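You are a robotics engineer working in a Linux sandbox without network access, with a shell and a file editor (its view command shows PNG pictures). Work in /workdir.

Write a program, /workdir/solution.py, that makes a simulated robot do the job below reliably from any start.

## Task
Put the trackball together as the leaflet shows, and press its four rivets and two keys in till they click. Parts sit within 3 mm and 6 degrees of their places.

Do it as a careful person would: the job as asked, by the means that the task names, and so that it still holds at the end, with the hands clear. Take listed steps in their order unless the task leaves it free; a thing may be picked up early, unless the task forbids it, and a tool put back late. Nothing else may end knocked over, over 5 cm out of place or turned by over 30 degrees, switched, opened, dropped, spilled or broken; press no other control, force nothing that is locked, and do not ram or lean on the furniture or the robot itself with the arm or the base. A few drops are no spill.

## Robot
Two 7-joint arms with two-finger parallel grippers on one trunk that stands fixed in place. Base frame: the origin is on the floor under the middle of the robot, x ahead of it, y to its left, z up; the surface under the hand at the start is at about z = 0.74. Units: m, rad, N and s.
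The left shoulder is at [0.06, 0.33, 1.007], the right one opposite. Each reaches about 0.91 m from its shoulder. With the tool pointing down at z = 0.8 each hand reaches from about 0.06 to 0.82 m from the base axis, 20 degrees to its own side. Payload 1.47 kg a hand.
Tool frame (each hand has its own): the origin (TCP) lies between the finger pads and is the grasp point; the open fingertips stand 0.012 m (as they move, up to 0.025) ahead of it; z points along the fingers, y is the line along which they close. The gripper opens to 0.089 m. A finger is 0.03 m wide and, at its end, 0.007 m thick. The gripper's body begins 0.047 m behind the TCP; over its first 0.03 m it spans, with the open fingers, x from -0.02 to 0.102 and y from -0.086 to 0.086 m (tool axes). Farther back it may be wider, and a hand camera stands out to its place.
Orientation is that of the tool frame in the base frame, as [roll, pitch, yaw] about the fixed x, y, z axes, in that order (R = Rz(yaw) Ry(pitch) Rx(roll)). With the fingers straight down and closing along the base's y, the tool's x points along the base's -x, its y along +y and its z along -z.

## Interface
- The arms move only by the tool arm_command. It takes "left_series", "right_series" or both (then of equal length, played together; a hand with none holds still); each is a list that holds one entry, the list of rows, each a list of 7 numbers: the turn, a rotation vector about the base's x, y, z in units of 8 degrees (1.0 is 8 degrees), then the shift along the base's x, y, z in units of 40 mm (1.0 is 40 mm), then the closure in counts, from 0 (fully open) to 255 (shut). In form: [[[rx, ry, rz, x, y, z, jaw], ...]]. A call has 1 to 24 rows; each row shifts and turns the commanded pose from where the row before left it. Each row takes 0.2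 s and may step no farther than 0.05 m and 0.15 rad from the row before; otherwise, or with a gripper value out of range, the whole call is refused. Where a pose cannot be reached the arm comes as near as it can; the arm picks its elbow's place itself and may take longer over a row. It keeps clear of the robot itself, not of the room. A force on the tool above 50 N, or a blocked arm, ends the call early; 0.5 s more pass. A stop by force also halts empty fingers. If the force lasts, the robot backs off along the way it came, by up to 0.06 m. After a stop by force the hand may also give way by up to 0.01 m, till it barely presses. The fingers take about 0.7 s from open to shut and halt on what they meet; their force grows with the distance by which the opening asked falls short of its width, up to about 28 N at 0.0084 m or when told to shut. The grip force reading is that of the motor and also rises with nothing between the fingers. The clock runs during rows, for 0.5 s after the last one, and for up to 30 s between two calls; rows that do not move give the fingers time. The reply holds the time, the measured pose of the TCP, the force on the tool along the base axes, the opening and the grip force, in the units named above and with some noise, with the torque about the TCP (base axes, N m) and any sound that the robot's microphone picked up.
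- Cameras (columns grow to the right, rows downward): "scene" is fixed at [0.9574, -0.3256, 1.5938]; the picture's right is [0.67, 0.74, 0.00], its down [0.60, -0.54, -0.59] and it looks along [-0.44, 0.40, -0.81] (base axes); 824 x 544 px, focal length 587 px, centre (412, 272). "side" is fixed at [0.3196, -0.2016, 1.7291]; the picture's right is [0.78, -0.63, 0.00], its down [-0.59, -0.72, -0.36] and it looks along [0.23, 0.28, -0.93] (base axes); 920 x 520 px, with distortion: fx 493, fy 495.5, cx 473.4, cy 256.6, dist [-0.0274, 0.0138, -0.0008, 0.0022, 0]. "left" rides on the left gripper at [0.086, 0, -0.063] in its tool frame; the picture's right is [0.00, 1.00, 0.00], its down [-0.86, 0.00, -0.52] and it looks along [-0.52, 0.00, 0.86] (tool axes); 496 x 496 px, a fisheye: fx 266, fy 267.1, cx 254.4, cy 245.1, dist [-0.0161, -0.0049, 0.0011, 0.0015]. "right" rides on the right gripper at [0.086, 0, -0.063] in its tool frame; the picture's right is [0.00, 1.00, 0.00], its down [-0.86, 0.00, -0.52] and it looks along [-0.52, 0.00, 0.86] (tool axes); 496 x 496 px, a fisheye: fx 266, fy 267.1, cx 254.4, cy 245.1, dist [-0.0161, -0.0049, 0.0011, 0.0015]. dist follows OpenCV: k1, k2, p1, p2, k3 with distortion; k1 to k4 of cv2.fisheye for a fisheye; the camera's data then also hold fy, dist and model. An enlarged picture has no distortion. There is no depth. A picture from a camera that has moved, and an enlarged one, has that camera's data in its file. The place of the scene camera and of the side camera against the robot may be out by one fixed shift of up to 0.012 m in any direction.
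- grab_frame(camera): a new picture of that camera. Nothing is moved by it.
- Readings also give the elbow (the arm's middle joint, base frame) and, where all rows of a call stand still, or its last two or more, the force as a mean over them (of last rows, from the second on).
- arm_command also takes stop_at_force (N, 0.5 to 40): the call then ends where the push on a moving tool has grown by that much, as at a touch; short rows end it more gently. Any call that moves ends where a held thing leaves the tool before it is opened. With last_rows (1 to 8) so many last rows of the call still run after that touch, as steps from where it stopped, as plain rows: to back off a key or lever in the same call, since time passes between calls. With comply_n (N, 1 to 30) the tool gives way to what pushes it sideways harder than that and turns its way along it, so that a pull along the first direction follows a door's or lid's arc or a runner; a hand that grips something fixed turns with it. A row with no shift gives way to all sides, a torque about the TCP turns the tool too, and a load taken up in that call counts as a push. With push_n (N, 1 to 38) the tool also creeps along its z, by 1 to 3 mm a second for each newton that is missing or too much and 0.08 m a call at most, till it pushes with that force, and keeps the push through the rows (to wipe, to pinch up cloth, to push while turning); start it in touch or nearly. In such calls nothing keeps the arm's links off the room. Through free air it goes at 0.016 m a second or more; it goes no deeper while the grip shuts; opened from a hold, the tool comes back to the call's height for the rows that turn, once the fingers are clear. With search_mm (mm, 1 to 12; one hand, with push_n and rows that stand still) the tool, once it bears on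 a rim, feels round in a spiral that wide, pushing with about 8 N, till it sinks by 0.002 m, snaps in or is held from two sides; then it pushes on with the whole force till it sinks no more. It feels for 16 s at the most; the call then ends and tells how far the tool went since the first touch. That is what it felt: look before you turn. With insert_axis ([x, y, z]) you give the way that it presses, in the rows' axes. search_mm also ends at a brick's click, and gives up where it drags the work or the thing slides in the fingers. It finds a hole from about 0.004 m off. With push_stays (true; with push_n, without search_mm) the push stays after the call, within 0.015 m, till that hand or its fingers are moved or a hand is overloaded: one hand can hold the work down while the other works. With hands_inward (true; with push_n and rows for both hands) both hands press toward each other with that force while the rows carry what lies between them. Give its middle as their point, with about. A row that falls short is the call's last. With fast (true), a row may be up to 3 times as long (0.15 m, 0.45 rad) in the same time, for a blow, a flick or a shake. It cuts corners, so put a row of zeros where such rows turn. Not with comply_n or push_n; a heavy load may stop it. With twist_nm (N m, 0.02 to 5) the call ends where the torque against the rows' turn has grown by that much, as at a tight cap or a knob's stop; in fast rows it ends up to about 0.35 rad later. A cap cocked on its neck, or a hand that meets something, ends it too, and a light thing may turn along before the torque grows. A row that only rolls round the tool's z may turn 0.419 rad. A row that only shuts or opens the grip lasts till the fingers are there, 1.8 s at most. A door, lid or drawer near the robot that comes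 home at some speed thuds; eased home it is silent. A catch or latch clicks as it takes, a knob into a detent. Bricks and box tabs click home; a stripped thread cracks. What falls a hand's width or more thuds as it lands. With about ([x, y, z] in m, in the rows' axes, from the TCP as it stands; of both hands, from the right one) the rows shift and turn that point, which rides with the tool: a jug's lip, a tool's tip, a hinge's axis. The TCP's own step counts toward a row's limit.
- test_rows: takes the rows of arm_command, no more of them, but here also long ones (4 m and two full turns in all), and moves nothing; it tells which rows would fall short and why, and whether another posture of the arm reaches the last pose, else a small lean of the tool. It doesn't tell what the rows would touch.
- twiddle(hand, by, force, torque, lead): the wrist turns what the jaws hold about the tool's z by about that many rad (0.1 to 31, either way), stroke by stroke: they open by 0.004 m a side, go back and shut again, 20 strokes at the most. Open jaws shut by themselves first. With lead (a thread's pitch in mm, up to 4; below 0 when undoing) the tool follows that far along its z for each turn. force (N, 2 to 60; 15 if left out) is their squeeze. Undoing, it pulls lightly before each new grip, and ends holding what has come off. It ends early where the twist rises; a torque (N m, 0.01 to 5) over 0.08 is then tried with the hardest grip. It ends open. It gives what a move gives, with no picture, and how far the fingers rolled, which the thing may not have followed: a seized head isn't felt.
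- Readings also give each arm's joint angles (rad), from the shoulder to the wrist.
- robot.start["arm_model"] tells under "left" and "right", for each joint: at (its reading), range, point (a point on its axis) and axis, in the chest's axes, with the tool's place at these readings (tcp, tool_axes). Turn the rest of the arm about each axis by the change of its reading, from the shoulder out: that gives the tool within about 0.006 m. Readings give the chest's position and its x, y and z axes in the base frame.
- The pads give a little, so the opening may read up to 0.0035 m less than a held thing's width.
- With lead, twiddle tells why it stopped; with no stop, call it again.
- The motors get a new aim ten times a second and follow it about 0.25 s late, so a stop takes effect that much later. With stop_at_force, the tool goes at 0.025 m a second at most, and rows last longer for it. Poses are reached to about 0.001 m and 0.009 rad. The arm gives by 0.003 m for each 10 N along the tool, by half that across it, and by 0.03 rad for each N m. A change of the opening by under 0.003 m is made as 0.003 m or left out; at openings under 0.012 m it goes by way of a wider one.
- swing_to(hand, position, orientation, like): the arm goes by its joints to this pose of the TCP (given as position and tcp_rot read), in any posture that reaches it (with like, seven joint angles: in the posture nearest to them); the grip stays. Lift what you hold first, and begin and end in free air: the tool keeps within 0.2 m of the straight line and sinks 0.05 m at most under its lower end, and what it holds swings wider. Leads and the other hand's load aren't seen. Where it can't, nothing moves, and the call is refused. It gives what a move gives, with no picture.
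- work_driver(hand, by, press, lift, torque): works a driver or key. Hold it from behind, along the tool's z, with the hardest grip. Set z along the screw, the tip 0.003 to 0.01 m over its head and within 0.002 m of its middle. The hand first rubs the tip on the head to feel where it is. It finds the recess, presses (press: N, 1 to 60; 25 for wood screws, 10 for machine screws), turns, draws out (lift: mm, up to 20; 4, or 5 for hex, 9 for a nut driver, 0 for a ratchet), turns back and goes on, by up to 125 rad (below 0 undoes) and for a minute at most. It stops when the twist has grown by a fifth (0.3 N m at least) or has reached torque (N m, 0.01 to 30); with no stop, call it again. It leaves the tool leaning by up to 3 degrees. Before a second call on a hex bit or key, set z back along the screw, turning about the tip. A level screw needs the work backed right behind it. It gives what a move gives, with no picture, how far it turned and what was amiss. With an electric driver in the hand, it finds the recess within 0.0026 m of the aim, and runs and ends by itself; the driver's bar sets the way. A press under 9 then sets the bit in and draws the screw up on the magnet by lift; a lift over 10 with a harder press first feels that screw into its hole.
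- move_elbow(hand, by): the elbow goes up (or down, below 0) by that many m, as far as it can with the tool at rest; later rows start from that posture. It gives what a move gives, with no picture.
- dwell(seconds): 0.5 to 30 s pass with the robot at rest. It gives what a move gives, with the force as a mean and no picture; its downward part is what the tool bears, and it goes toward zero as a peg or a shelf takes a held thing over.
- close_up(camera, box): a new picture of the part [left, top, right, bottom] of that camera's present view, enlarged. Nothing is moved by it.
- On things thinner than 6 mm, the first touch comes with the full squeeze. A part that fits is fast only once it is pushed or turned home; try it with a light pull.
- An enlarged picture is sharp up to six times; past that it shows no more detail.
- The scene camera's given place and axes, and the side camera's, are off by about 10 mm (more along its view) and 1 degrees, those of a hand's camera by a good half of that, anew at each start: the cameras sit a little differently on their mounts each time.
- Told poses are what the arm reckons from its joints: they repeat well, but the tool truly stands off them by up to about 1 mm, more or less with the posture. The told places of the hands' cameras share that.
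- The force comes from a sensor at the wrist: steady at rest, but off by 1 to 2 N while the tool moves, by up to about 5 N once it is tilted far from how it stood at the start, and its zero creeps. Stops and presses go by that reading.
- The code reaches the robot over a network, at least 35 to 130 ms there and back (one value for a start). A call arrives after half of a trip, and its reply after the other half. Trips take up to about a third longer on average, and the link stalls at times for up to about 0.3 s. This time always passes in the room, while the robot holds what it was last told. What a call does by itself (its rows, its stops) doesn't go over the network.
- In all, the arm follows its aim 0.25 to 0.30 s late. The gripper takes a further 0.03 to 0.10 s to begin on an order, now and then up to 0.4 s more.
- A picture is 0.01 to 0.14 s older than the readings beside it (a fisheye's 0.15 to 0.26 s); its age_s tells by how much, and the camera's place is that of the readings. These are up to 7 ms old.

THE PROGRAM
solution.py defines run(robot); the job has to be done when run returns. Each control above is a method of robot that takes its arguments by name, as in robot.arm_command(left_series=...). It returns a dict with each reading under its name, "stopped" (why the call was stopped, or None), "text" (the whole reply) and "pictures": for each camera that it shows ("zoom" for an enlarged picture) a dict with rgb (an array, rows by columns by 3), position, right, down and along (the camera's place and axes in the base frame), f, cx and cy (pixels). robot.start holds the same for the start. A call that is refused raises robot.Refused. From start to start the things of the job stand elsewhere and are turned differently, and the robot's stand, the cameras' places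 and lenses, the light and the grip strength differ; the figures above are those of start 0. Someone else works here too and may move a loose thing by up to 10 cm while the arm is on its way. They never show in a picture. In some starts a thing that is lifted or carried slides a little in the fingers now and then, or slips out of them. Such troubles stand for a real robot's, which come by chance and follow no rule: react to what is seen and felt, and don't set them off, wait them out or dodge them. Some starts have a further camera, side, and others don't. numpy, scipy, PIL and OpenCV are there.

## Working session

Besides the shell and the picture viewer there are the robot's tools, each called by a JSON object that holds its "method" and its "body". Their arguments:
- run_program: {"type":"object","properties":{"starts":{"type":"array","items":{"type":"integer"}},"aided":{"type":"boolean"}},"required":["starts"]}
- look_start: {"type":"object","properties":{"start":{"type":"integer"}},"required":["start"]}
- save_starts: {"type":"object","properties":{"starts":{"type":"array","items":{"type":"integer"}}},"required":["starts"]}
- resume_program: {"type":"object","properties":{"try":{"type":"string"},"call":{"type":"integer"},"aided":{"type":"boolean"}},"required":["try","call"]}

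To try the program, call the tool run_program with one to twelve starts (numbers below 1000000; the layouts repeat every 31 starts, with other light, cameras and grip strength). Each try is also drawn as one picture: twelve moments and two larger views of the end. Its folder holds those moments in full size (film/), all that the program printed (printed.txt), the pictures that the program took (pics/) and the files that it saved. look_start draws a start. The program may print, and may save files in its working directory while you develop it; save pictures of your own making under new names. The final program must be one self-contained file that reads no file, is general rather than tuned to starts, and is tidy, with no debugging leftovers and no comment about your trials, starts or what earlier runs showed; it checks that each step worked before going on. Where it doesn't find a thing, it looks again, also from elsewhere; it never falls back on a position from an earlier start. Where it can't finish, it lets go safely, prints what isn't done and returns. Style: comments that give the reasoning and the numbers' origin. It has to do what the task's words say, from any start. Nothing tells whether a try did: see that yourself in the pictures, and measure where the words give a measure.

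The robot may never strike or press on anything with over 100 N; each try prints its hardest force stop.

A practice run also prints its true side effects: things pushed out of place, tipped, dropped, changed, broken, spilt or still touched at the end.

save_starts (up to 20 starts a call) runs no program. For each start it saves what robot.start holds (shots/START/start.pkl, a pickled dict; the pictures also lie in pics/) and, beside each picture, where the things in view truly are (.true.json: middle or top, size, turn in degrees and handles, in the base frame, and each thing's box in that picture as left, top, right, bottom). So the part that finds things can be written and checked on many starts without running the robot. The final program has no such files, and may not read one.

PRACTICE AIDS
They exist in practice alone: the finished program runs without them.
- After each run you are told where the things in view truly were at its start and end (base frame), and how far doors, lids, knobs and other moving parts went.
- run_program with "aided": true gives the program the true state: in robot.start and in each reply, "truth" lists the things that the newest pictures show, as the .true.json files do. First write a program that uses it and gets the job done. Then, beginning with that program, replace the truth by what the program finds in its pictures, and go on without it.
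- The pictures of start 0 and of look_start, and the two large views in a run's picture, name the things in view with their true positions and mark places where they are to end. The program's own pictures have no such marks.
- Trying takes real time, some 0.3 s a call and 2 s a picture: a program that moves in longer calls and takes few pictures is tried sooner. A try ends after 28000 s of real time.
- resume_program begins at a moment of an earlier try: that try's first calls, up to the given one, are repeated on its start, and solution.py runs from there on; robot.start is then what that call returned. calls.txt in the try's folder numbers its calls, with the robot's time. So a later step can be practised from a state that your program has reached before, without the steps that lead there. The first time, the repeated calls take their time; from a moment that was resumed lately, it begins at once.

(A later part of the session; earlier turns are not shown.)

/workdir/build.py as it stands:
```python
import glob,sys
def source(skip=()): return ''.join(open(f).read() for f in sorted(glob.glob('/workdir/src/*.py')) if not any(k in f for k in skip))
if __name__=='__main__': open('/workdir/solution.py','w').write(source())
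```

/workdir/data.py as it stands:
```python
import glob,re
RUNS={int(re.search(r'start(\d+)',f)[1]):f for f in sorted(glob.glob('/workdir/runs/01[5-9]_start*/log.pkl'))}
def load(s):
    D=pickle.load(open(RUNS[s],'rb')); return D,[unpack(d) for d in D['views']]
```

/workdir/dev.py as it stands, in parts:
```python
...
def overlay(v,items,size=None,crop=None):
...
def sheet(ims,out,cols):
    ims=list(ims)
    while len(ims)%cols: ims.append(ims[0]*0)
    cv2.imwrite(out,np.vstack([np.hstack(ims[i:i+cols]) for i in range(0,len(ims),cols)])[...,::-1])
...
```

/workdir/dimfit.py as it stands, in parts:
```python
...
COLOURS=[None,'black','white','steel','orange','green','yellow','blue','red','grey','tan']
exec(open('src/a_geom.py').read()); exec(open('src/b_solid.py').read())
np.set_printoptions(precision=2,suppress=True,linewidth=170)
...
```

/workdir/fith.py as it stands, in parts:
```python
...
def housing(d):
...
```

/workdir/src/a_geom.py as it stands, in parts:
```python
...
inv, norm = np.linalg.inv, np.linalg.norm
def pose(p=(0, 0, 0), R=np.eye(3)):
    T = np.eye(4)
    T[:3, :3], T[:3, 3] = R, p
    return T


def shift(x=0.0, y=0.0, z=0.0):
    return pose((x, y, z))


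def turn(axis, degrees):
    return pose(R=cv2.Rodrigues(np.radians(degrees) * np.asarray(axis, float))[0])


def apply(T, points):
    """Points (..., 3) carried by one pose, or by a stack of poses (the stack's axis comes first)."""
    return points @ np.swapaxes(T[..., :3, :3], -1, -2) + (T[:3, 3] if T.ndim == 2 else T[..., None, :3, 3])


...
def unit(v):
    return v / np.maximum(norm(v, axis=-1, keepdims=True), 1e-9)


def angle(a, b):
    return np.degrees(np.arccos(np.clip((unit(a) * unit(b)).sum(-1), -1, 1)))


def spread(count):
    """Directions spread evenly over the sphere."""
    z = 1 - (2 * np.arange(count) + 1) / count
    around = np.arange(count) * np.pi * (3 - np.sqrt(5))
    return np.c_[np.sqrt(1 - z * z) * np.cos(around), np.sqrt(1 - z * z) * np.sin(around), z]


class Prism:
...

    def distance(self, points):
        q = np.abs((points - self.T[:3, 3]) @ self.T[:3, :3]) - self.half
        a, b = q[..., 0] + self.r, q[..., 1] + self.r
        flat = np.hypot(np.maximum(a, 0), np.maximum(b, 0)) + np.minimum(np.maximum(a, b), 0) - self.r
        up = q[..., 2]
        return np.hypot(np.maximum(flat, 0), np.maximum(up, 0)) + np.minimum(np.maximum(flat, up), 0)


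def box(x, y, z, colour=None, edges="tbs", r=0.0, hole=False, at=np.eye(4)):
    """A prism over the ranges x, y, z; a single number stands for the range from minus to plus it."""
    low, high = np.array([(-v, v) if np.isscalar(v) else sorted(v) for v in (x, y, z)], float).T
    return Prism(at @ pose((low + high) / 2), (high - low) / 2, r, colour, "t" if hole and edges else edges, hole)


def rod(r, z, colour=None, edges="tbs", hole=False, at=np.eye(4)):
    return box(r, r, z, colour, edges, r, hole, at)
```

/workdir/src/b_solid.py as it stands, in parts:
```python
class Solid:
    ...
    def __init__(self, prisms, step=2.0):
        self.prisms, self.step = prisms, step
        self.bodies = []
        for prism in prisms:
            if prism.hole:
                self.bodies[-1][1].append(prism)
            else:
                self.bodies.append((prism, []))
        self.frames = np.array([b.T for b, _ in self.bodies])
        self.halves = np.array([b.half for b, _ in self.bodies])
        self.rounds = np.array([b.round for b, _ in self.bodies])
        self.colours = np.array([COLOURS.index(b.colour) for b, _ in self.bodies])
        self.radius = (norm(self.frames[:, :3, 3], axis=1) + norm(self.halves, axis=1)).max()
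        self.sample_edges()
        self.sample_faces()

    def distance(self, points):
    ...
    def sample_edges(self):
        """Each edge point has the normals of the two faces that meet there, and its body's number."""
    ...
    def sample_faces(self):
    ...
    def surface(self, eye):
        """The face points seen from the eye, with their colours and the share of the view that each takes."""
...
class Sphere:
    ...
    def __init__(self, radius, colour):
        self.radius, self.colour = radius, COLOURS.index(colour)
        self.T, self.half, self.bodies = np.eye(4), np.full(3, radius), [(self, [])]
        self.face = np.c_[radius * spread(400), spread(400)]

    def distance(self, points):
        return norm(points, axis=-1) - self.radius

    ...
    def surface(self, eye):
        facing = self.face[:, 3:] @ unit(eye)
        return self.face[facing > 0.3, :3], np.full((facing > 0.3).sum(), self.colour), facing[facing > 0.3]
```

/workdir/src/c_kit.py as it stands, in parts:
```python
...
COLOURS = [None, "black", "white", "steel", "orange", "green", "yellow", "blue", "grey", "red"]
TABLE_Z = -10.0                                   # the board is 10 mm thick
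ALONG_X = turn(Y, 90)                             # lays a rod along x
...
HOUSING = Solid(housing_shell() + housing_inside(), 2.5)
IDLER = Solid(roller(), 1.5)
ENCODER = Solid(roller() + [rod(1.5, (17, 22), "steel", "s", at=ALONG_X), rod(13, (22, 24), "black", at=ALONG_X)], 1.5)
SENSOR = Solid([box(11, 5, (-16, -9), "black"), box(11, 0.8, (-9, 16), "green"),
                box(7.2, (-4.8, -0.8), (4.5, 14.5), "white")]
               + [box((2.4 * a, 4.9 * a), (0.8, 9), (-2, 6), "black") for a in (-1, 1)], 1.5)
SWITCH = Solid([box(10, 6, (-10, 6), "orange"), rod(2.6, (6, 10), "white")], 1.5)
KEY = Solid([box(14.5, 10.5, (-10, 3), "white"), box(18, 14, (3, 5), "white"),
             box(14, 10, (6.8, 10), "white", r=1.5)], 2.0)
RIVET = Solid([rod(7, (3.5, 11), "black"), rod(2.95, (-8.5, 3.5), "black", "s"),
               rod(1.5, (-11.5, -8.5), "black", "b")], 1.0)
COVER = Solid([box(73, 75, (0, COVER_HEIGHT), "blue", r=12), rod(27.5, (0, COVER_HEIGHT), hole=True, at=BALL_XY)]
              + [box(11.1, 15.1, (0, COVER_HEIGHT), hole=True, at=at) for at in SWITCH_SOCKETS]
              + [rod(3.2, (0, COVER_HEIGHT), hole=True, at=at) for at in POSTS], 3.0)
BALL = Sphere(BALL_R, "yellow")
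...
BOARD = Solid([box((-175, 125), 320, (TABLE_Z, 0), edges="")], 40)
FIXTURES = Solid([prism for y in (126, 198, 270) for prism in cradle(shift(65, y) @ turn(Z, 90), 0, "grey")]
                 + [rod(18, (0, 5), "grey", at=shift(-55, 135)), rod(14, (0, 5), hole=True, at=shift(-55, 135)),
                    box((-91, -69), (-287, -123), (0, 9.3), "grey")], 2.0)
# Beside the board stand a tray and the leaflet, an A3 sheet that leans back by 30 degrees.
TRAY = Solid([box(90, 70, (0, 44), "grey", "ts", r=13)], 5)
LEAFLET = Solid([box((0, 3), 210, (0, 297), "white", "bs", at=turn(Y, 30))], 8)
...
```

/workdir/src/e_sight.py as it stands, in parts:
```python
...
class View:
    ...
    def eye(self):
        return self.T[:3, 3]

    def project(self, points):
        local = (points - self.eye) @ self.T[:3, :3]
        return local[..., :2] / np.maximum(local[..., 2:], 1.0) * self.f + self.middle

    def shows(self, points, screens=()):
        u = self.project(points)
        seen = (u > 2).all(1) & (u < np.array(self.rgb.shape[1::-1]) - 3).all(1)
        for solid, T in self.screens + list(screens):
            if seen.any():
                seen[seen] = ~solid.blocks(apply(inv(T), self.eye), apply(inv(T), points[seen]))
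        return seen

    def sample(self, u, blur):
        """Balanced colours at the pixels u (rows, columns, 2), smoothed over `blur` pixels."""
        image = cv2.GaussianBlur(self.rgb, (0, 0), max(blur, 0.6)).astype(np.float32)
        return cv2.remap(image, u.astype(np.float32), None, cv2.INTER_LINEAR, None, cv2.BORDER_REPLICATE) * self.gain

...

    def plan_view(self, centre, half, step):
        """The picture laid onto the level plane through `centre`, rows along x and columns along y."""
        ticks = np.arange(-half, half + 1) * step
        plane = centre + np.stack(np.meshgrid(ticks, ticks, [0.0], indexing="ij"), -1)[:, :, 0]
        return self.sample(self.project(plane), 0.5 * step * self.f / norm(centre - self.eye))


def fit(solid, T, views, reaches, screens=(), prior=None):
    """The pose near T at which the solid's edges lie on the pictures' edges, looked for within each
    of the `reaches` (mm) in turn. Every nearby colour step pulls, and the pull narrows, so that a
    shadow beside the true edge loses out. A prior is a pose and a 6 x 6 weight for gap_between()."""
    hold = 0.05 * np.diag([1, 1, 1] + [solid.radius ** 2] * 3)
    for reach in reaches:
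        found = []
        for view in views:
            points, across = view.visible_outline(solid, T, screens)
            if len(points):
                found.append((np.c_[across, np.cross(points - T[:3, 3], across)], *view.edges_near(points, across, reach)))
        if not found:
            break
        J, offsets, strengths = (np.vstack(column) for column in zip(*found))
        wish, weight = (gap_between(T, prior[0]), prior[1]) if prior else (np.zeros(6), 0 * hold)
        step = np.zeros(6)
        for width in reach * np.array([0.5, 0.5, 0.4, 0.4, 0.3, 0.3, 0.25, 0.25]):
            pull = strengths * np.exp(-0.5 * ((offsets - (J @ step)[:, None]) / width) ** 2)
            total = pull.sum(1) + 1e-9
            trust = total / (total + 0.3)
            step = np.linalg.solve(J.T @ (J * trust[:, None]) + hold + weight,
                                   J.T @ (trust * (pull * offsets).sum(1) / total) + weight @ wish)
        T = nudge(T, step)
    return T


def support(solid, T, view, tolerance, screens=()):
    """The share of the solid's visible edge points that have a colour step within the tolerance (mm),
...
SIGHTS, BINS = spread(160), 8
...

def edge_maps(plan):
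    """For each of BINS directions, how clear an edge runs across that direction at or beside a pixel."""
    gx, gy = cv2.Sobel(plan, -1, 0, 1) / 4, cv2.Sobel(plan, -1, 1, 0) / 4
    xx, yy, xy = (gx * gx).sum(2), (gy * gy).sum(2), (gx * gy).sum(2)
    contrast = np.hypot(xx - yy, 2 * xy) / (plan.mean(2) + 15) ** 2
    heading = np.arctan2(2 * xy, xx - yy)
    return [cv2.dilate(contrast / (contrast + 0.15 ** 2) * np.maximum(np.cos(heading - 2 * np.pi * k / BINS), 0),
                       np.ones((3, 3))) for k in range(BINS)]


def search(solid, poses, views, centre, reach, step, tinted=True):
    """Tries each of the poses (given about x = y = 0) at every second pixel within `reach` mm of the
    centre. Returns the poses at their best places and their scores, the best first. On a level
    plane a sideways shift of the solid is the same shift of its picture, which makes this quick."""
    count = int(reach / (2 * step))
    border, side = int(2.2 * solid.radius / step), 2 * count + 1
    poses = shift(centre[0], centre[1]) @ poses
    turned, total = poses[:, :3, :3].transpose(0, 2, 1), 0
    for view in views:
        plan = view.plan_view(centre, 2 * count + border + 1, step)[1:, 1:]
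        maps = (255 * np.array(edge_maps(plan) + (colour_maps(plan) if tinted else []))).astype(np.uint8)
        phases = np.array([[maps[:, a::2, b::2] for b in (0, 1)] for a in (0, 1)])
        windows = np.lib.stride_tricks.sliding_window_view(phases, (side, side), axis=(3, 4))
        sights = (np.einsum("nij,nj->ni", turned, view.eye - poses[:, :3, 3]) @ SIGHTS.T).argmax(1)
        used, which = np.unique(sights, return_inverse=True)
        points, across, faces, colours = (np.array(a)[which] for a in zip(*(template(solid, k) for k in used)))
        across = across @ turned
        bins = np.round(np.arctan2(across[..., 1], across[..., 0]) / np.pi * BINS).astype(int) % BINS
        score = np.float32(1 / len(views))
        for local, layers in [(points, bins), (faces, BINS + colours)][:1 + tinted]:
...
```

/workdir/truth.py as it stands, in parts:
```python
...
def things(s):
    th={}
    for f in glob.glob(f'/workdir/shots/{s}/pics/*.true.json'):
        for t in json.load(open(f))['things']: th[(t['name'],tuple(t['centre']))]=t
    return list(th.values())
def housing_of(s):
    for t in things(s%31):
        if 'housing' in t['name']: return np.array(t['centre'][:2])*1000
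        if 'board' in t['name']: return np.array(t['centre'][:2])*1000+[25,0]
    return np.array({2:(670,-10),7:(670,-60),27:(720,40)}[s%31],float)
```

```bash
cd /workdir && python3 - <<'E'
import re
s=open('src/b_solid.py').read()
s=s.replace("""        self.radius = (norm(self.frames[:, :3, 3], axis=1) + norm(self.halves, axis=1)).max()
        self.sample_edges()
        self.sample_faces()
""","""        self.hulls = [apply(b.T, np.vstack([b.corners() + up * b.half[2] for up in (Z, -Z)])) for b, _ in self.bodies]
        self.hull = np.vstack(self.hulls)
        self.radius = norm(self.hull, axis=1).max()
        self.sample_edges()
        self.sample_faces()
""")
s=s.replace("""        self.face = np.c_[radius * spread(400), spread(400)]
""","""        self.face = np.c_[radius * spread(400), spread(400)]
        self.hull = self.face[:, :3]
        self.hulls = [self.hull]
""")
s=s.replace("self.radius, self.colour = radius, COLOURS.index(colour)","self.radius, self.colours = radius, np.array([COLOURS.index(colour)])").replace("np.full((facing > 0.3).sum(), self.colour)","np.repeat(self.colours, (facing > 0.3).sum())")
open('src/b_solid.py','w').write(s)
s=open('src/a_geom.py').read()
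s=s.replace("""    def distance(self, points):
        q = np.abs""","""    def corners(self):
        \"\"\"Points whose convex hull is the cross-section.\"\"\"
        around = np.arange(0.5, 4 if self.r == 0 else 24) * np.pi / (2 if self.r == 0 else 12)
        out = np.c_[np.cos(around), np.sin(around), 0 * around]
        return np.sign(out) * (self.half - self.r) + self.r * out

    def distance(self, points):
        q = np.abs""")
open('src/a_geom.py','w').write(s)
s=open('src/e_sight.py').read()
old=s[s.index("    def plan_view("):s.index("def fit(")]
new='''    def plan_view(self, centre, half, step, hidden=()):
        """The picture laid onto the level plane through `centre` (rows along x, columns along y, 2 x half
        of each), and where it counts: inside the picture, clear of the fingers and the `hidden` solids."""
        plane = centre + step * np.stack(np.meshgrid(*(np.arange(-n, n) for n in half), [0], indexing="ij"), -1)[:, :, 0]
        u = self.project(plane).astype(np.float32)
        clear = np.ones(self.rgb.shape[:2], np.uint8)
        for solid, T in self.screens + list(hidden):
            for hull in solid.hulls:
                corners = np.clip(self.project(apply(T, hull)), -3e4, 3e4).astype(np.int32)
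                cv2.fillConvexPoly(clear, cv2.convexHull(corners), 0)
        clear = cv2.erode(cv2.remap(clear, u, None, cv2.INTER_NEAREST), np.ones((3, 3)))
        return self.sample(u, 0.5 * step * self.f / norm(centre - self.eye)), clear > 0


'''
s=s.replace(old,new)
old=s[s.index("def edge_maps("):s.index("def search(")]
new='''def gradients(plan):
    """How clear an edge there is at each pixel (0 to 1), and twice the direction across it."""
    gx, gy = cv2.Sobel(plan, -1, 0, 1) / 4, cv2.Sobel(plan, -1, 1, 0) / 4
    xx, yy, xy = (gx * gx).sum(2), (gy * gy).sum(2), (gx * gy).sum(2)
    contrast = np.hypot(xx - yy, 2 * xy) / (plan.mean(2) + 15) ** 2
    return contrast / (contrast + 0.15 ** 2), np.arctan2(2 * xy, xx - yy)


def edge_maps(plan):
    """For each of BINS directions, how clear an edge runs across that direction at or beside a pixel."""
    strength, heading = gradients(plan)
    return [cv2.dilate(strength * np.maximum(np.cos(heading - 2 * np.pi * k / BINS), 0), np.ones((3, 3)))
            for k in range(BINS)]


def colour_maps(rgb):
    """How well balanced pixels go with each of the COLOURS (0 to 1). The bounds lie between the values
    measured on the parts and those on the board (0, 0.12, 0.22), the mat and the table."""
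    def ramp(value, low, high):
        return np.clip((value - low) / (high - low), 0, 1)

    r, g, b = np.moveaxis(np.log(rgb + 8), -1, 0)
    light, red, yellow = np.log((rgb.mean(-1) + 8) / (BOARD_RGB.mean() + 8)), r - g, g - b
    plain = ramp(np.abs(red), 0.2, 0.07) * ramp(np.abs(yellow), 0.24, 0.1)
    maps = {None: 0.5 + 0 * light,
            "black": ramp(light, -0.45, -1.0) * ramp(np.abs(red), 0.45, 0.25) * ramp(np.abs(yellow), 0.6, 0.35),
            "white": plain * ramp(light, -0.8, -0.2), "steel": plain, "grey": plain * ramp(light, 0.1, -0.2),
            "orange": ramp(red, 0.18, 0.35) * ramp(yellow, 0.2, 0.4), "red": ramp(red, 0.15, 0.35),
            "green": ramp(red, -0.05, -0.25) * ramp(yellow, 0.0, 0.2), "blue": ramp(yellow, -0.1, -0.3),
            "yellow": ramp(yellow, 0.5, 1.0) * ramp(red, 0.4, 0.25)}
    return [maps[colour] for colour in COLOURS]


def tint(solid, T, view, screens=()):
    """The share of the solid's visible surface that has its colours."""
    points, colours, facing = solid.surface(apply(inv(T), view.eye))
    seen = view.shows(apply(T, points), screens)
    if not seen.any():
        return 0.0
    maps = np.array(colour_maps(view.sample(view.project(apply(T, points[seen]))[None], 1.0)[0]))
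    return np.average(maps[colours[seen], np.arange(seen.sum())], weights=facing[seen])


'''
s=s.replace(old,new)
s=s.replace("""        plan = view.plan_view(centre, 2 * count + border + 1, step)[1:, 1:]
        maps = (255 * np.array(edge_maps(plan) + (colour_maps(plan) if tinted else []))).astype(np.uint8)
""","""        plan, clear = view.plan_view(centre + step * (X + Y), [2 * count + border + 1] * 2, step)
        maps = (255 * np.where(clear, edge_maps(plan) + (colour_maps(plan) if tinted else []), 0.2)).astype(np.uint8)
""")
open('src/e_sight.py','w').write(s)
s=open('src/c_kit.py').read()
s=s.replace("TABLE_Z = -10.0 ","BOARD_RGB = np.array([181.0, 160.0, 128.0])       # the board's colour when white is white\nTABLE_Z = -10.0 ")
open('src/c_kit.py','w').write(s)
E
cat > src/g_find.py <<'E'


# ----------------------------------------------------------------------------------------------
# Finding the loose parts, however they lie.
# ----------------------------------------------------------------------------------------------

class Kind:
    """A sort of part. `ups` are the directions of its own frame that may point up when it lies about,
    `cues` the colours that give it away, `grain` the mm to a pixel at which it is searched for."""

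    def __init__(self, name, solid, count, cues, ups, yaws, grain):
        self.name, self.solid, self.count, self.grain = name, solid, count, grain
        self.cues = [COLOURS.index(colour) for colour in cues]
        lying = [pose(R=Rotation.align_vectors([Z], [unit(np.array(up, float))])[0].as_matrix()) for up in ups]
        lying = [shift(*-apply(T, solid.hull).mean(0)[:2], -apply(T, solid.hull)[:, 2].min()) @ T for T in lying]
        self.poses = np.array([turn(Z, yaw) @ T for T in lying for yaw in np.arange(yaws) * 360 / yaws])
        self.size = np.ptp(solid.hull, axis=0).max() / 2


class Thing:
    def __init__(self, solid, T, kind=None):
        self.solid, self.T, self.kind = solid, T, kind
        self.seat = None                          # where it has been put, once that is done

    @property
    def middle(self):
        return apply(self.T, (self.solid.hull.min(0) + self.solid.hull.max(0)) / 2)


def solids(things):
    return [(thing.solid, thing.T) for thing in things]


# Flat on any face, or leaning by 22 or 45 degrees on the board's edge or on something else.
ANY_UP = [up for up in itertools.product((-1, -0.4, 0, 0.4, 1), repeat=3) if max(np.abs(up)) == 1]
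HALF_UPS = [up for up in ANY_UP if up[:2] >= (0, 0)]               # for parts alike after half a turn
ROUND_UPS = [(np.sin(a), 0, np.cos(a)) for a in np.radians(np.arange(0, 181, 15))]
ROLLER_UPS = [(np.sin(a), 0, np.cos(a)) for a in np.radians([-90, -40, -27, -16, -7, 0, 7, 16, 27, 40, 90])]
# In the order in which they are looked for: what is found no longer misleads the search for the rest.
KINDS = {kind.name: kind for kind in (
    Kind("ball", BALL, 1, ["yellow"], [Z], 1, 1.5),
    Kind("cover", COVER, 1, ["blue"], [Z], 90, 1.8),
    Kind("switch", SWITCH, 2, ["orange"], HALF_UPS, 24, 0.9),
    Kind("encoder", ENCODER, 2, ["black", "steel"], ROLLER_UPS, 36, 1.0),
    Kind("sensor", SENSOR, 2, ["black", "green"], ANY_UP, 24, 1.0),
    Kind("rivet", RIVET, 4, ["black"], ROUND_UPS, 24, 0.8),
    Kind("idler", IDLER, 1, ["steel"], ROLLER_UPS[5:], 36, 1.0),
    Kind("key", KEY, 2, ["white"], HALF_UPS, 30, 1.0))}


def likely_places(kind, views, hidden, centre, half):
    """Places within `half` of the centre where all views show the kind's colours amid edges of every
    direction (which the long edges of board and mat lack), the likeliest first."""
    step, total, count = 1.5, 0, 0
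    cells, blur = (np.array(half) / step).astype(int), 0.5 * kind.size / step
    for view in views:
        plan, clear = view.plan_view(centre, cells, step, hidden)
        strength, heading = gradients(plan)
        maps = colour_maps(plan)
        edges, along, across, *cues = (cv2.GaussianBlur(np.float32(layer * clear), (0, 0), blur) for layer in (
            strength, strength * np.cos(heading), strength * np.sin(heading), *(maps[k] for k in kind.cues)))
        share = cv2.GaussianBlur(np.float32(clear), (0, 0), blur) ** 2
        cue = np.maximum(edges - np.hypot(along, across), 0) * np.prod(cues, 0) ** (1 / len(cues))
        total, count = total + share * np.log(cue + 1e-4), count + share
    score = np.exp((total + 0.3 * np.log(1e-4)) / (count + 0.3))
    peaks = np.argwhere((score == cv2.dilate(score, np.ones((int(2 * blur) * 2 + 1,) * 2))) & (score > 1e-3))
    peaks = peaks[np.argsort(-score[tuple(peaks.T)])]
    return centre + step * np.pad(peaks - cells, ((0, 0), (0, 1)))


def ground_levels(place, radius, things):
    """The heights of the surfaces on which something at this place may rest."""
    spots = place * (1, 1, 0) + radius * spread(60) * (1, 1, 0)
    heights = np.arange(TABLE_Z, 60)
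    columns = spots[:, None] + heights[:, None] * Z
    filled = np.min([thing.solid.distance(apply(inv(thing.T), columns)) for thing in things], 0) <= 0
    levels, counts = np.unique(np.where(filled, heights, TABLE_Z).max(1), return_counts=True)
    return [level for level, count in zip(levels, counts) if count >= min(9, counts.max())]


def overlap(solid, T, things):
    """How deep (mm) the solid at T would stick in the things or the table."""
    points = apply(T, solid.face[:, :3])
    depths = [-thing.solid.distance(apply(inv(thing.T), points)).min() for thing in things]
    return max(depths + [TABLE_Z - points[:, 2].min()])


def match(solid, T, views, screens):
    """How well the solid at T explains the views (0 to 1): its edges are there and it has its colours."""
    edges, counts = np.array([support(solid, T, view, 0.8, screens) for view in views]).T
    colours = [tint(solid, T, view, screens) for view in views]
    return np.average(edges * np.sqrt(colours), weights=counts + 1e-9)


def find(kind, count, views, others, centre, half, anywhere=False):
    """Up to `count` parts of the kind within `half` of the centre, beside the known other things, as
    (match, pose). With `anywhere` it also looks on top of these and inside the housing."""
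    found = []
    hidden = [] if anywhere else solids(thing for thing in others if thing.solid is not BOARD)
    for place in likely_places(kind, views, hidden, centre, half)[:count + (12 if anywhere else 6)]:
        if sum(quality > SURE for quality, _ in found) >= count:
            break
        levels = ground_levels(place, min(kind.size, 20), others)
        place[2] = np.mean(levels) + 0.5 * min(kind.size, 30)
        probes = square(place, 0.5 * kind.size)
        screens = solids(thing for thing in others if thing.solid is not BOARD)
        ranked = sorted(views, key=lambda view: (-view.shows(probes, screens).sum(), norm(view.eye - place)))
        best = [view for view in ranked[:4] if view.shows(probes).any()]
        if not best:
            continue
        poses = np.vstack([shift(z=level) @ kind.poses for level in levels])
        poses = search(kind.solid, poses, best, place, 6 + 0.5 * kind.size, kind.grain)[0]
        trials = [poses[0]]
        for T in poses[1:60]:
            if len(trials) < 3 and all(angle(T[2, :3], other[2, :3]) > 50 for other in trials):
                trials.append(T)
        for T in trials:
            T = fit(kind.solid, T, best, kind.grain * np.array([2.5, 2, 1.5, 1.2]), screens)
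            if overlap(kind.solid, T, others) < 3:
                found.append((match(kind.solid, T, best, screens), T))
        rivals, found = sorted(found, key=lambda entry: -entry[0]), []
        for quality, T in rivals:
            if quality > PLAUSIBLE and all(norm(T[:3, 3] - other[:3, 3]) > kind.size for _, other in found):
                found.append((quality, T))
    return found[:count]


# True parts match by 0.45 to 0.9, other things by less than 0.35.
PLAUSIBLE, SURE = 0.3, 0.6


def square(centre, half):
    return np.array(centre, float) + half * np.array([(a, b, 0) for a in (-1, 1) for b in (-1, 1)])


def balance(view):
    """Sets the view's gain so that the board, the commonest thing in it, has its true colour."""
    spots = np.array([(x, y, 0) for x in range(-170, 121, 10) for y in range(-315, 316, 10)], float)
    spots = spots[view.shows(spots, [(HOUSING, np.eye(4))])]
    colours = view.sample(view.project(spots)[None], 1.5)[0] / view.gain
    view.gain = np.float32(BOARD_RGB / np.median(colours, 0))
E
sed -i '/^def square/,+3d' src/k_cell.py
cat > t8.py <<'E'
import build,sys,truth; exec(build.source()); exec(open('dev.py').read()); exec(open('data.py').read())
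N={'encoder':'encoder','idler':'idler','sensor':'sensor','switch':'switch','key':'key','rivet':'rivet','yellow ball':'ball','cover':'cover'}
for s in map(int,sys.argv[1:]):
    D,V=load(s); H=np.r_[truth.housing_of(s),750]; t0=time.process_time()
    for v in V: balance(v)
    W=[Thing(BOARD,np.eye(4)),Thing(HOUSING,np.eye(4)),Thing(FIXTURES,np.eye(4)),Thing(TRAY,shift(117.5,422,-10)),Thing(LEAFLET,shift(215,-40,-10))]
    tr=[(N[k],np.array(t['centre'])*1000-H) for t in truth.things(s) for k in N if k in t['name']]; line=''
    for kind in KINDS.values():
        t1=time.process_time(); F=find(kind,kind.count,V,W,np.array([-15.,0,5]),(235,445)); line+=f' {kind.name}({time.process_time()-t1:.0f}s)'
        for q,T in F:
            th=Thing(kind.solid,T,kind); W.append(th); e=min([norm(th.middle-c) for k,c in tr if k==kind.name]+[99]); line+=f' {q:.2f}'+(f'!!{e:.0f}@{th.middle.round()}' if e>2.5 else '')
        if len(F)<kind.count: line+=' MISSING'
    print(s,line,flush=True)
    pickle.dump([(t.kind.name,t.T) for t in W if t.kind],open(f'v/found{s}.pkl','wb'))
E
export OMP_NUM_THREADS=1; (python3 t8.py 1 2 3 4 5 6 7 > /tmp/a.txt 2>&1 & python3 t8.py 8 9 10 11 12 13 22 > /tmp/b.txt 2>&1; wait); cat /tmp/a.txt /tmp/b.txt
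```

```text
1  ball(1s) 0.74 cover(2s) 0.77 switch(2s) 0.73 0.72 encoder(3s) 0.71 0.70 sensor(4s) 0.75 0.71 rivet(3s) 0.75 0.74 0.73 0.73 idler(2s) 0.65 key(3s) 0.62 0.60
2  ball(1s) 0.72 cover(1s) 0.77 switch(2s) 0.70 0.70 encoder(5s) 0.65 MISSING sensor(6s) 0.70 0.69 rivet(3s) 0.77 0.76 0.76 0.74 idler(2s) 0.61 key(3s) 0.63 0.61
3  ball(1s) 0.81 cover(2s) 0.82 switch(2s) 0.79 0.76 encoder(3s) 0.76 0.70 sensor(4s) 0.77 0.75 rivet(3s) 0.78 0.77 0.76 0.71 idler(1s) 0.72 key(11s) 0.66 0.45!!3@[-110. -336.    2.]
4  ball(1s) 0.81 cover(1s) 0.80 switch(2s) 0.80 0.80 encoder(2s) 0.81 0.65 sensor(3s) 0.78 0.76 rivet(3s) 0.86 0.83 0.81 0.79 idler(2s) 0.68 key(3s) 0.69 0.63
5  ball(1s) 0.79 cover(2s) 0.80 switch(2s) 0.78 0.70 encoder(2s) 0.74 0.74 sensor(4s) 0.80 0.72 rivet(3s) 0.83 0.83 0.83 0.82 idler(3s) 0.70 key(3s) 0.65 0.61
6  ball(1s) 0.78 cover(2s) 0.81 switch(2s) 0.79 0.76 encoder(2s) 0.81 0.69 sensor(4s) 0.78 0.78 rivet(8s) 0.84 0.83 0.82 0.35!!99@[202.  20.   3.] idler(2s) 0.70 key(3s) 0.68 0.61
7  ball(1s) 0.84 cover(2s) 0.82 switch(2s) 0.78 0.75 encoder(4s) 0.75 0.73 sensor(3s) 0.79 0.76 rivet(3s) 0.87 0.86 0.82 0.82 idler(2s) 0.75 key(3s) 0.69 0.69
8  ball(1s) 0.82 cover(2s) 0.81 switch(2s) 0.72 0.67 encoder(4s) 0.72 0.69 sensor(4s) 0.72 0.66 rivet(8s) 0.84 0.83 0.80 0.38!!73@[-180. -114.    2.] idler(2s) 0.70 key(3s) 0.70 0.61
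9  ball(1s) 0.86 cover(2s) 0.80 switch(3s) 0.75 0.73 encoder(3s) 0.73 0.69 sensor(3s) 0.76 0.72 rivet(3s) 0.86 0.85 0.84 0.83 idler(2s) 0.75 key(3s) 0.69 0.68
10  ball(1s) 0.79 cover(1s) 0.79 switch(2s) 0.63!!4@[-198.  118.    0.] 0.61 encoder(1s) 0.72 0.71 sensor(3s) 0.72 0.68 rivet(3s) 0.87 0.86 0.86 0.86 idler(1s) 0.68 key(3s) 0.69 0.69
11  ball(1s) 0.72 cover(2s) 0.76 switch(2s) 0.73 0.68 encoder(2s) 0.74 0.63 sensor(3s) 0.73 0.70 rivet(3s) 0.75 0.74 0.71 0.67 idler(3s) 0.61 key(10s) 0.62 0.53
12  ball(1s) 0.85 cover(1s) 0.80 switch(2s) 0.83 0.82 encoder(2s) 0.78 0.74 sensor(3s) 0.82 0.79 rivet(3s) 0.82 0.82 0.79 0.79 idler(2s) 0.69 key(3s) 0.67 0.66
13  ball(1s) 0.82 cover(1s) 0.81 switch(2s) 0.72 0.72 encoder(3s) 0.70 0.67 sensor(3s) 0.74 0.65 rivet(3s) 0.85 0.84 0.82 0.76 idler(2s) 0.61 key(3s) 0.69 0.67
22  ball(1s) 0.72 cover(2s) 0.76 switch(2s) 0.80 0.80 encoder(6s) 0.76 0.75 sensor(4s) 0.76 0.73 rivet(3s) 0.75 0.75 0.75 0.74 idler(3s) 0.65 key(12s) 0.55 0.54
```

```bash
cd /workdir && cat > t9.py <<'E'
import build,sys,truth; exec(build.source()); exec(open('dev.py').read()); exec(open('data.py').read())
N={'encoder':'encoder','idler':'idler','sensor':'sensor','switch':'switch','key':'key','rivet':'rivet','yellow ball':'ball','cover':'cover'}
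ims=[]
for s in map(int,sys.argv[1:]):
    D,V=load(s); H=np.r_[truth.housing_of(s),750]; F=[Thing(KINDS[k].solid,T,KINDS[k]) for k,T in pickle.load(open(f'v/found{s}.pkl','rb'))]
    for t in truth.things(s):
        k=[N[k] for k in N if k in t['name']]; c=np.array(t['centre'])*1000-H
        if k and min([norm(f.middle-c) for f in F if f.kind.name==k[0]]+[99])>2.5:
            print(s,k,c,t['tilt']); vs=sorted([v for v in V if v.shows(square(c,15)).all()],key=lambda v:norm(v.eye-c))[:5]
            ims+=[overlay(v,solids(F),240,(c,40)) for v in vs]+[np.zeros((240,240,3),'u1')]*(5-len(vs))
sheet(ims,'v/m0.png',5)
E
python3 t9.py 2 3 6 8 10
```

```text
2 ['encoder'] [-48. 120.  11.] 57
3 ['key'] [-110. -334.    5.] 19
6 ['rivet'] [ -80. -139.   11.] 0
8 ['rivet'] [ -80. -139.   11.] 0
10 ['switch'] [-202.  117.    0.] 90
```

View /workdir/v/m0.png

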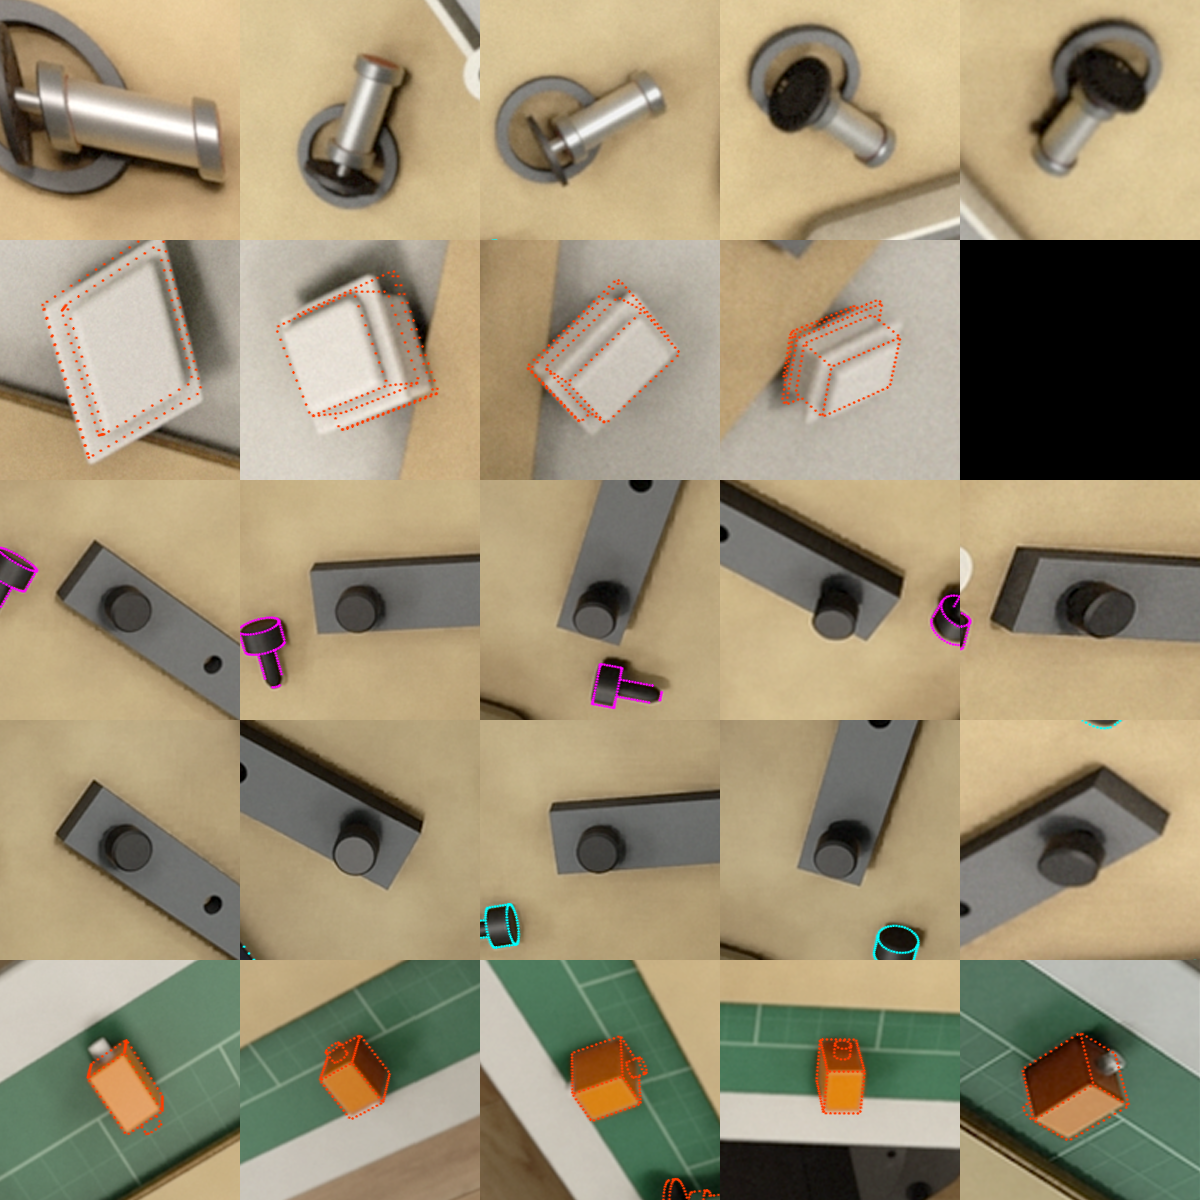

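```bash
cd /workdir && python3 - <<'E'
s=open('src/g_find.py').read()
old=s[s.index("def find("):s.index("def square(")]
new='''def unlike(solid, T, poses):
    """How far (mm) the solid at each of the poses sticks out of the solid at T."""
    return solid.distance(apply(inv(T) @ poses, solid.hull)).max(-1)


def examine(kind, place, views, others):
    """The best match for a part of the kind near the place, and its pose."""
    levels = ground_levels(place, min(kind.size, 20), others)
    place = place * (1, 1, 0) + (np.mean(levels) + 0.5 * min(kind.size, 30)) * Z
    probes, screens = square(place, 0.5 * kind.size), solids(thing for thing in others if thing.solid is not BOARD)
    views = sorted(views, key=lambda view: (-view.shows(probes, screens).sum(), norm(view.eye - place)))
    views = [view for view in views[:4] if view.shows(probes).any()]
    results = [(0.0, pose(place))]
    if views:
        poses = np.vstack([shift(z=level) @ kind.poses for level in levels])
        poses = search(kind.solid, poses, views, place, 6 + 0.5 * kind.size, kind.grain)[0][:200]
        # A switch or key turned over looks much the same, so a few different poses are fitted.
        while len(poses) and len(results) < (6 if results[-1][0] > PLAUSIBLE / 2 else 3):
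            T = fit(kind.solid, poses[0], views, kind.grain * np.array([2.5, 2, 1.5, 1.2]), screens)
            results.append((match(kind.solid, T, views, screens) * (overlap(kind.solid, T, others) < 3), T))
            poses = poses[np.minimum(unlike(kind.solid, T, poses), unlike(kind.solid, poses[0], poses)) > 3.3]
    return max(results, key=lambda result: result[0])


def find(kind, count, views, others, centre, half):
    """Up to `count` parts of the kind within `half` of the centre, beside the known other things.
    It looks on the open ground first, then also on the fixtures and the cover and in the housing."""
    found, tried = [], []
    for bare in ([BOARD], [BOARD, FIXTURES, HOUSING, COVER]):
        hidden = solids(thing for thing in others if thing.solid not in bare)
        places = likely_places(kind, views, hidden, centre, half)
        for place in [p for p in places if all(norm(p - other) > 4 for other in tried)][:count + 3 * len(bare)]:
            sure = [thing for thing in found if thing.quality > SURE]
            if len(sure) >= count:
                return sure
            if all(norm((thing.middle - place)[:2]) > kind.size for thing in sure):
                tried.append(place)
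                quality, T = examine(kind, place, views, others + sure)
                rivals, found = found + [Thing(kind.solid, T, kind, quality)], []
                for thing in sorted(rivals, key=lambda thing: -thing.quality):
                    if thing.quality > PLAUSIBLE and overlap(kind.solid, thing.T, found) < 3:
                        found.append(thing)
    return found[:count]


'''
s=s.replace(old,new)
s=s.replace('''    def __init__(self, solid, T, kind=None):
        self.solid, self.T, self.kind = solid, T, kind
''','''    def __init__(self, solid, T, kind=None, quality=1.0):
        self.solid, self.T, self.kind, self.quality = solid, T, kind, quality
''')
s=s.replace('''    return [level for level, count in zip(levels, counts) if count >= min(9, counts.max())]
''','''    base = 0.0 if BOARD.distance(place * (1, 1, 0)) <= 0 else TABLE_Z
    return sorted({base, *levels[counts >= 9]})
''')
s=s.replace('''def likely_places(''','''# True parts match by 0.5 to 0.9 (a white key on the white table least), other things by less than 0.4.
PLAUSIBLE, SURE = 0.4, 0.52


def likely_places(''')
open('src/g_find.py','w').write(s)
s=open('src/c_kit.py').read()
s=s.replace('''                    box((-91, -69), (-287, -123), (0, 9.3), "grey")], 2.0)''','''                    box((-91, -69), (-287, -123), (0, 9.3), "grey")]
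                 + [rod(3.3, (0, 9.3), hole=True, at=shift(-80, -139 - 44 * k)) for k in range(4)], 2.0)''')
open('src/c_kit.py','w').write(s)
s=open('t8.py').read()
s=s.replace("""        for q,T in F:
            th=Thing(kind.solid,T,kind); W.append(th);""","""        for th in F:
            q=th.quality; W.append(th);""")
open('t8.py','w').write(s)
E
export OMP_NUM_THREADS=1; (python3 t8.py 2 3 6 11 > /tmp/a.txt 2>&1 & python3 t8.py 8 10 22 5 > /tmp/b.txt 2>&1; wait); cat /tmp/a.txt /tmp/b.txt
```

```text
2  ball(1s) 0.72 cover(4s) 0.77 switch(3s) 0.70 0.70 encoder(11s) 0.66 0.65 sensor(8s) 0.70 0.69 rivet(6s) 0.77 0.76 0.76 0.74 idler(6s) 0.61 key(5s) 0.63 0.61
3  ball(1s) 0.81 cover(3s) 0.82 switch(2s) 0.79 0.76 encoder(7s) 0.76 0.70 sensor(4s) 0.77 0.75 rivet(7s) 0.78 0.78 0.76 0.71 idler(3s) 0.72 key(26s) 0.66 0.46
6  ball(1s) 0.78 cover(4s) 0.81 switch(2s) 0.79 0.76 encoder(4s) 0.82 0.69 sensor(4s) 0.78 0.78 rivet(11s) 0.84 0.83 0.82 0.81 idler(6s) 0.70 key(3s) 0.68 0.61
11  ball(1s) 0.72 cover(3s) 0.76 switch(2s) 0.73 0.68 encoder(4s) 0.75 0.63 sensor(4s) 0.73 0.70 rivet(5s) 0.75 0.74 0.71 0.67 idler(12s) MISSING key(4s) 0.62 0.53
8  ball(1s) 0.82 cover(4s) 0.81 switch(2s) 0.72 0.67 encoder(9s) 0.72 0.69 sensor(5s) 0.72 0.66 rivet(11s) 0.84 0.83 0.80 0.76 idler(6s) 0.71 key(5s) 0.70 0.61
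10  ball(1s) 0.79 cover(4s) 0.79 switch(3s) 0.63!!4@[-198.  118.    0.] 0.61 encoder(4s) 0.72 0.72 sensor(5s) 0.72 0.68 rivet(6s) 0.87 0.86 0.86 0.86 idler(2s) 0.68 key(4s) 0.69 0.69
22  ball(1s) 0.72 cover(3s) 0.76 switch(2s) 0.80 0.80 encoder(9s) 0.76 0.75 sensor(4s) 0.76 0.73 rivet(5s) 0.76 0.75 0.75 0.75 idler(6s) 0.65 key(4s) 0.55 0.54
5  ball(1s) 0.79 cover(3s) 0.80 switch(2s) 0.78 0.70 encoder(4s) 0.75 0.74 sensor(4s) 0.80 0.72 rivet(5s) 0.84 0.83 0.83 0.82 idler(16s) 0.45!!99@[  18. -338.    6.] key(19s) 0.66 0.40!!99@[ 174. -107.    6.]
```

```bash
cd /workdir && python3 - <<'E'
s=open('src/e_sight.py').read()
s=s.replace('''    """The share of the solid's visible surface that has its colours."""''','''    """The share of the solid's visible surface that has its colours. A small patch of another colour,
    such as a switch's button, counts more than its size: it tells which way round the part lies."""''')
s=s.replace('''    return np.average(maps[colours[seen], np.arange(seen.sum())], weights=facing[seen])''','''    colours, facing = colours[seen], facing[seen]
    return np.average(maps[colours, np.arange(len(colours))], weights=facing / np.bincount(colours, facing)[colours] ** 0.7)''')
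open('src/e_sight.py','w').write(s)
s=open('src/g_find.py').read()
s=s.replace("[:count + 3 * len(bare)]","[:count + 9]")
open('src/g_find.py','w').write(s)
E
export OMP_NUM_THREADS=1; (python3 t8.py 1 2 3 4 5 6 7 > /tmp/a.txt 2>&1 & python3 t8.py 8 9 10 11 12 13 22 > /tmp/b.txt 2>&1; wait); cat /tmp/a.txt /tmp/b.txt
```

```text
1  ball(1s) 0.74 cover(3s) 0.77 switch(2s) 0.69 0.68 encoder(5s) 0.72 0.69 sensor(6s) 0.75 0.71 rivet(6s) 0.75 0.74 0.74 0.73 idler(7s) 0.67 key(4s) 0.62 0.60
2  ball(1s) 0.72 cover(4s) 0.77 switch(3s) 0.66 0.65 encoder(17s) 0.66 0.63 sensor(7s) 0.70 0.69 rivet(6s) 0.77 0.76 0.76 0.74 idler(4s) 0.62 key(4s) 0.63 0.61
3  ball(1s) 0.81 cover(3s) 0.82 switch(2s) 0.75 0.72 encoder(6s) 0.77 0.70 sensor(4s) 0.77 0.76 rivet(6s) 0.78 0.78 0.76 0.71 idler(3s) 0.72 key(32s) 0.66 0.46
4  ball(1s) 0.81 cover(4s) 0.80 switch(2s) 0.75 0.68!!4@[131. 204.   2.] encoder(3s) 0.81 0.66 sensor(5s) 0.77 0.76 rivet(6s) 0.86 0.83 0.81 0.79 idler(6s) 0.69 key(4s) 0.69 0.63
5  ball(1s) 0.79 cover(4s) 0.80 switch(2s) 0.73 0.67 encoder(4s) 0.75 0.73 sensor(5s) 0.80 0.72 rivet(6s) 0.84 0.83 0.83 0.82 idler(12s) 0.73 key(4s) 0.66 0.61
6  ball(1s) 0.78 cover(4s) 0.81 switch(2s) 0.75 0.71 encoder(5s) 0.82 0.68 sensor(5s) 0.79 0.79 rivet(17s) 0.84 0.83 0.82 0.81 idler(7s) 0.72 key(4s) 0.68 0.61
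7  ball(1s) 0.84 cover(4s) 0.82 switch(2s) 0.73 0.71 encoder(10s) 0.74 0.74 sensor(5s) 0.79 0.76 rivet(6s) 0.87 0.86 0.83 0.82 idler(6s) 0.76 key(4s) 0.69 0.69
8  ball(1s) 0.82 cover(3s) 0.81 switch(2s) 0.67 0.63 encoder(8s) 0.73 0.70 sensor(4s) 0.72 0.66 rivet(15s) 0.84 0.83 0.80 0.76 idler(6s) 0.70 key(5s) 0.70 0.61
9  ball(1s) 0.86 cover(4s) 0.80 switch(2s) 0.71 0.69 encoder(8s) 0.73 0.69 sensor(4s) 0.76 0.72 rivet(6s) 0.86 0.85 0.84 0.83 idler(5s) 0.76 key(4s) 0.69 0.68
10  ball(1s) 0.79 cover(4s) 0.79 switch(3s) 0.59 0.54!!4@[-198.  118.    0.] encoder(4s) 0.73 0.72 sensor(5s) 0.73 0.69 rivet(6s) 0.87 0.86 0.86 0.86 idler(2s) 0.68 key(4s) 0.69 0.69
11  ball(1s) 0.72 cover(4s) 0.76 switch(2s) 0.68 0.64 encoder(5s) 0.75 0.60 sensor(4s) 0.73 0.70 rivet(6s) 0.75 0.74 0.71 0.67 idler(7s) 0.64 key(5s) 0.62 0.53
12  ball(1s) 0.85 cover(3s) 0.80 switch(2s) 0.79 0.78 encoder(4s) 0.78 0.71 sensor(5s) 0.82 0.79 rivet(6s) 0.82 0.82 0.80 0.79 idler(6s) 0.71 key(4s) 0.67 0.66
13  ball(1s) 0.82 cover(4s) 0.81 switch(2s) 0.68 0.68 encoder(7s) 0.70 0.69 sensor(5s) 0.74 0.65 rivet(6s) 0.85 0.84 0.82 0.76 idler(6s) 0.64 key(4s) 0.69 0.67
22  ball(1s) 0.72 cover(4s) 0.76 switch(2s) 0.76 0.76 encoder(11s) 0.76 0.76 sensor(5s) 0.76 0.73 rivet(5s) 0.76 0.75 0.75 0.75 idler(6s) 0.66 key(4s) 0.55 0.54
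```

```bash
cd /workdir && python3 - <<'E'
s=open('src/g_find.py').read()
old=s[s.index("    results = [(0.0, pose(place))]"):s.index("def find(")]
new='''    if not views:
        return 0.0, pose(place)

    def tried(T):
        T = fit(kind.solid, T, views, kind.grain * np.array([2.5, 2, 1.5, 1.2]), screens)
        return match(kind.solid, T, views, screens) * (overlap(kind.solid, T, others) < 3), T

    poses = np.vstack([shift(z=level) @ kind.poses for level in levels])
    poses = search(kind.solid, poses, views, place, 6 + 0.5 * kind.size, kind.grain)[0][:200]
    results = [tried(poses[0])]
    while len(results) < 4 and PLAUSIBLE / 2 < max(quality for quality, _ in results) < 0.68:
        poses = poses[np.minimum(unlike(kind.solid, results[-1][1], poses), unlike(kind.solid, poses[0], poses)) > 3]
        if not len(poses):
            break
        results.append(tried(poses[0]))
    quality, T = max(results, key=lambda result: result[0])
    if quality > PLAUSIBLE / 2:
        # With its main body in the same place but turned end for end, a part can look much the same.
        body = pose(kind.solid.bodies[0][0].T[:3, 3])
        flips = [T @ body @ turn(axis, 180) @ inv(body) for axis in (X, Z)]
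        results += [tried(flip) for flip in flips if unlike(kind.solid, T, flip) > 2]
    return max(results, key=lambda result: result[0])


'''
s=s.replace(old,new)
open('src/g_find.py','w').write(s)
E
export OMP_NUM_THREADS=1; (python3 t8.py 1 2 3 4 5 6 7 > /tmp/a.txt 2>&1 & python3 t8.py 8 9 10 11 12 13 22 > /tmp/b.txt 2>&1; wait); cat /tmp/a.txt /tmp/b.txt
```

```text
1  ball(1s) 0.74 cover(2s) 0.77 switch(2s) 0.69 0.68 encoder(3s) 0.71 0.69 sensor(4s) 0.75 0.71 rivet(3s) 0.75 0.74 0.73 0.73 idler(6s) 0.67 key(4s) 0.62 0.60
2  ball(1s) 0.72 cover(2s) 0.77 switch(3s) 0.66 0.65 encoder(12s) 0.66 0.63 sensor(7s) 0.70 0.69 rivet(2s) 0.77 0.76 0.76 0.74 idler(4s) 0.62 key(4s) 0.63 0.61
3  ball(1s) 0.81 cover(1s) 0.82 switch(1s) 0.75 0.72 encoder(4s) 0.77 0.70 sensor(3s) 0.77 0.76 rivet(3s) 0.78 0.77 0.76 0.71 idler(2s) 0.72 key(29s) 0.66 0.46
4  ball(1s) 0.81 cover(2s) 0.80 switch(2s) 0.76 0.75 encoder(2s) 0.81 0.75 sensor(3s) 0.77 0.76 rivet(3s) 0.86 0.83 0.81 0.79 idler(5s) 0.69 key(3s) 0.69 0.63
5  ball(1s) 0.79 cover(2s) 0.80 switch(3s) 0.73 0.67 encoder(2s) 0.75 0.72 sensor(3s) 0.80 0.72 rivet(3s) 0.83 0.83 0.83 0.82 idler(8s) 0.72 key(4s) 0.65 0.61
6  ball(1s) 0.78 cover(2s) 0.81 switch(2s) 0.75 0.71 encoder(2s) 0.82 0.68 sensor(4s) 0.79 0.79 rivet(13s) 0.84 0.83 0.82 0.81 idler(5s) 0.72 key(3s) 0.68 0.61
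7  ball(1s) 0.84 cover(2s) 0.82 switch(2s) 0.73 0.71 encoder(5s) 0.74 0.74 sensor(3s) 0.79 0.76 rivet(3s) 0.87 0.86 0.82 0.82 idler(4s) 0.76 key(3s) 0.69 0.69
8  ball(1s) 0.82 cover(2s) 0.81 switch(3s) 0.67 0.63 encoder(6s) 0.73 0.69 sensor(4s) 0.72 0.66 rivet(12s) 0.84 0.83 0.80 0.76 idler(4s) 0.70 key(3s) 0.70 0.61
9  ball(1s) 0.86 cover(2s) 0.80 switch(2s) 0.71 0.69 encoder(5s) 0.73 0.69 sensor(3s) 0.76 0.72 rivet(3s) 0.86 0.85 0.84 0.83 idler(3s) 0.75 key(2s) 0.69 0.68
10  ball(1s) 0.79 cover(2s) 0.79 switch(3s) 0.71 0.59 encoder(2s) 0.73 0.72 sensor(3s) 0.73 0.69 rivet(2s) 0.87 0.86 0.86 0.86 idler(1s) 0.68 key(2s) 0.69 0.69
11  ball(1s) 0.72 cover(2s) 0.76 switch(3s) 0.68 0.64 encoder(3s) 0.75 0.60 sensor(3s) 0.73 0.70 rivet(4s) 0.75 0.74 0.71 0.67 idler(6s) 0.64 key(5s) 0.62 0.53
12  ball(1s) 0.85 cover(2s) 0.80 switch(2s) 0.79 0.78 encoder(2s) 0.78 0.71 sensor(3s) 0.82 0.79 rivet(3s) 0.82 0.82 0.79 0.79 idler(3s) 0.71 key(5s) 0.67 0.66
13  ball(1s) 0.82 cover(2s) 0.81 switch(2s) 0.68 0.68 encoder(3s) 0.70 0.69 sensor(5s) 0.74 0.65 rivet(2s) 0.85 0.84 0.82 0.76 idler(5s) 0.64 key(3s) 0.69 0.67
22  ball(1s) 0.72 cover(2s) 0.76 switch(2s) 0.76 0.76 encoder(8s) 0.76 0.76 sensor(4s) 0.76 0.73 rivet(3s) 0.75 0.75 0.75 0.74 idler(6s) 0.66 key(4s) 0.55 0.54
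```

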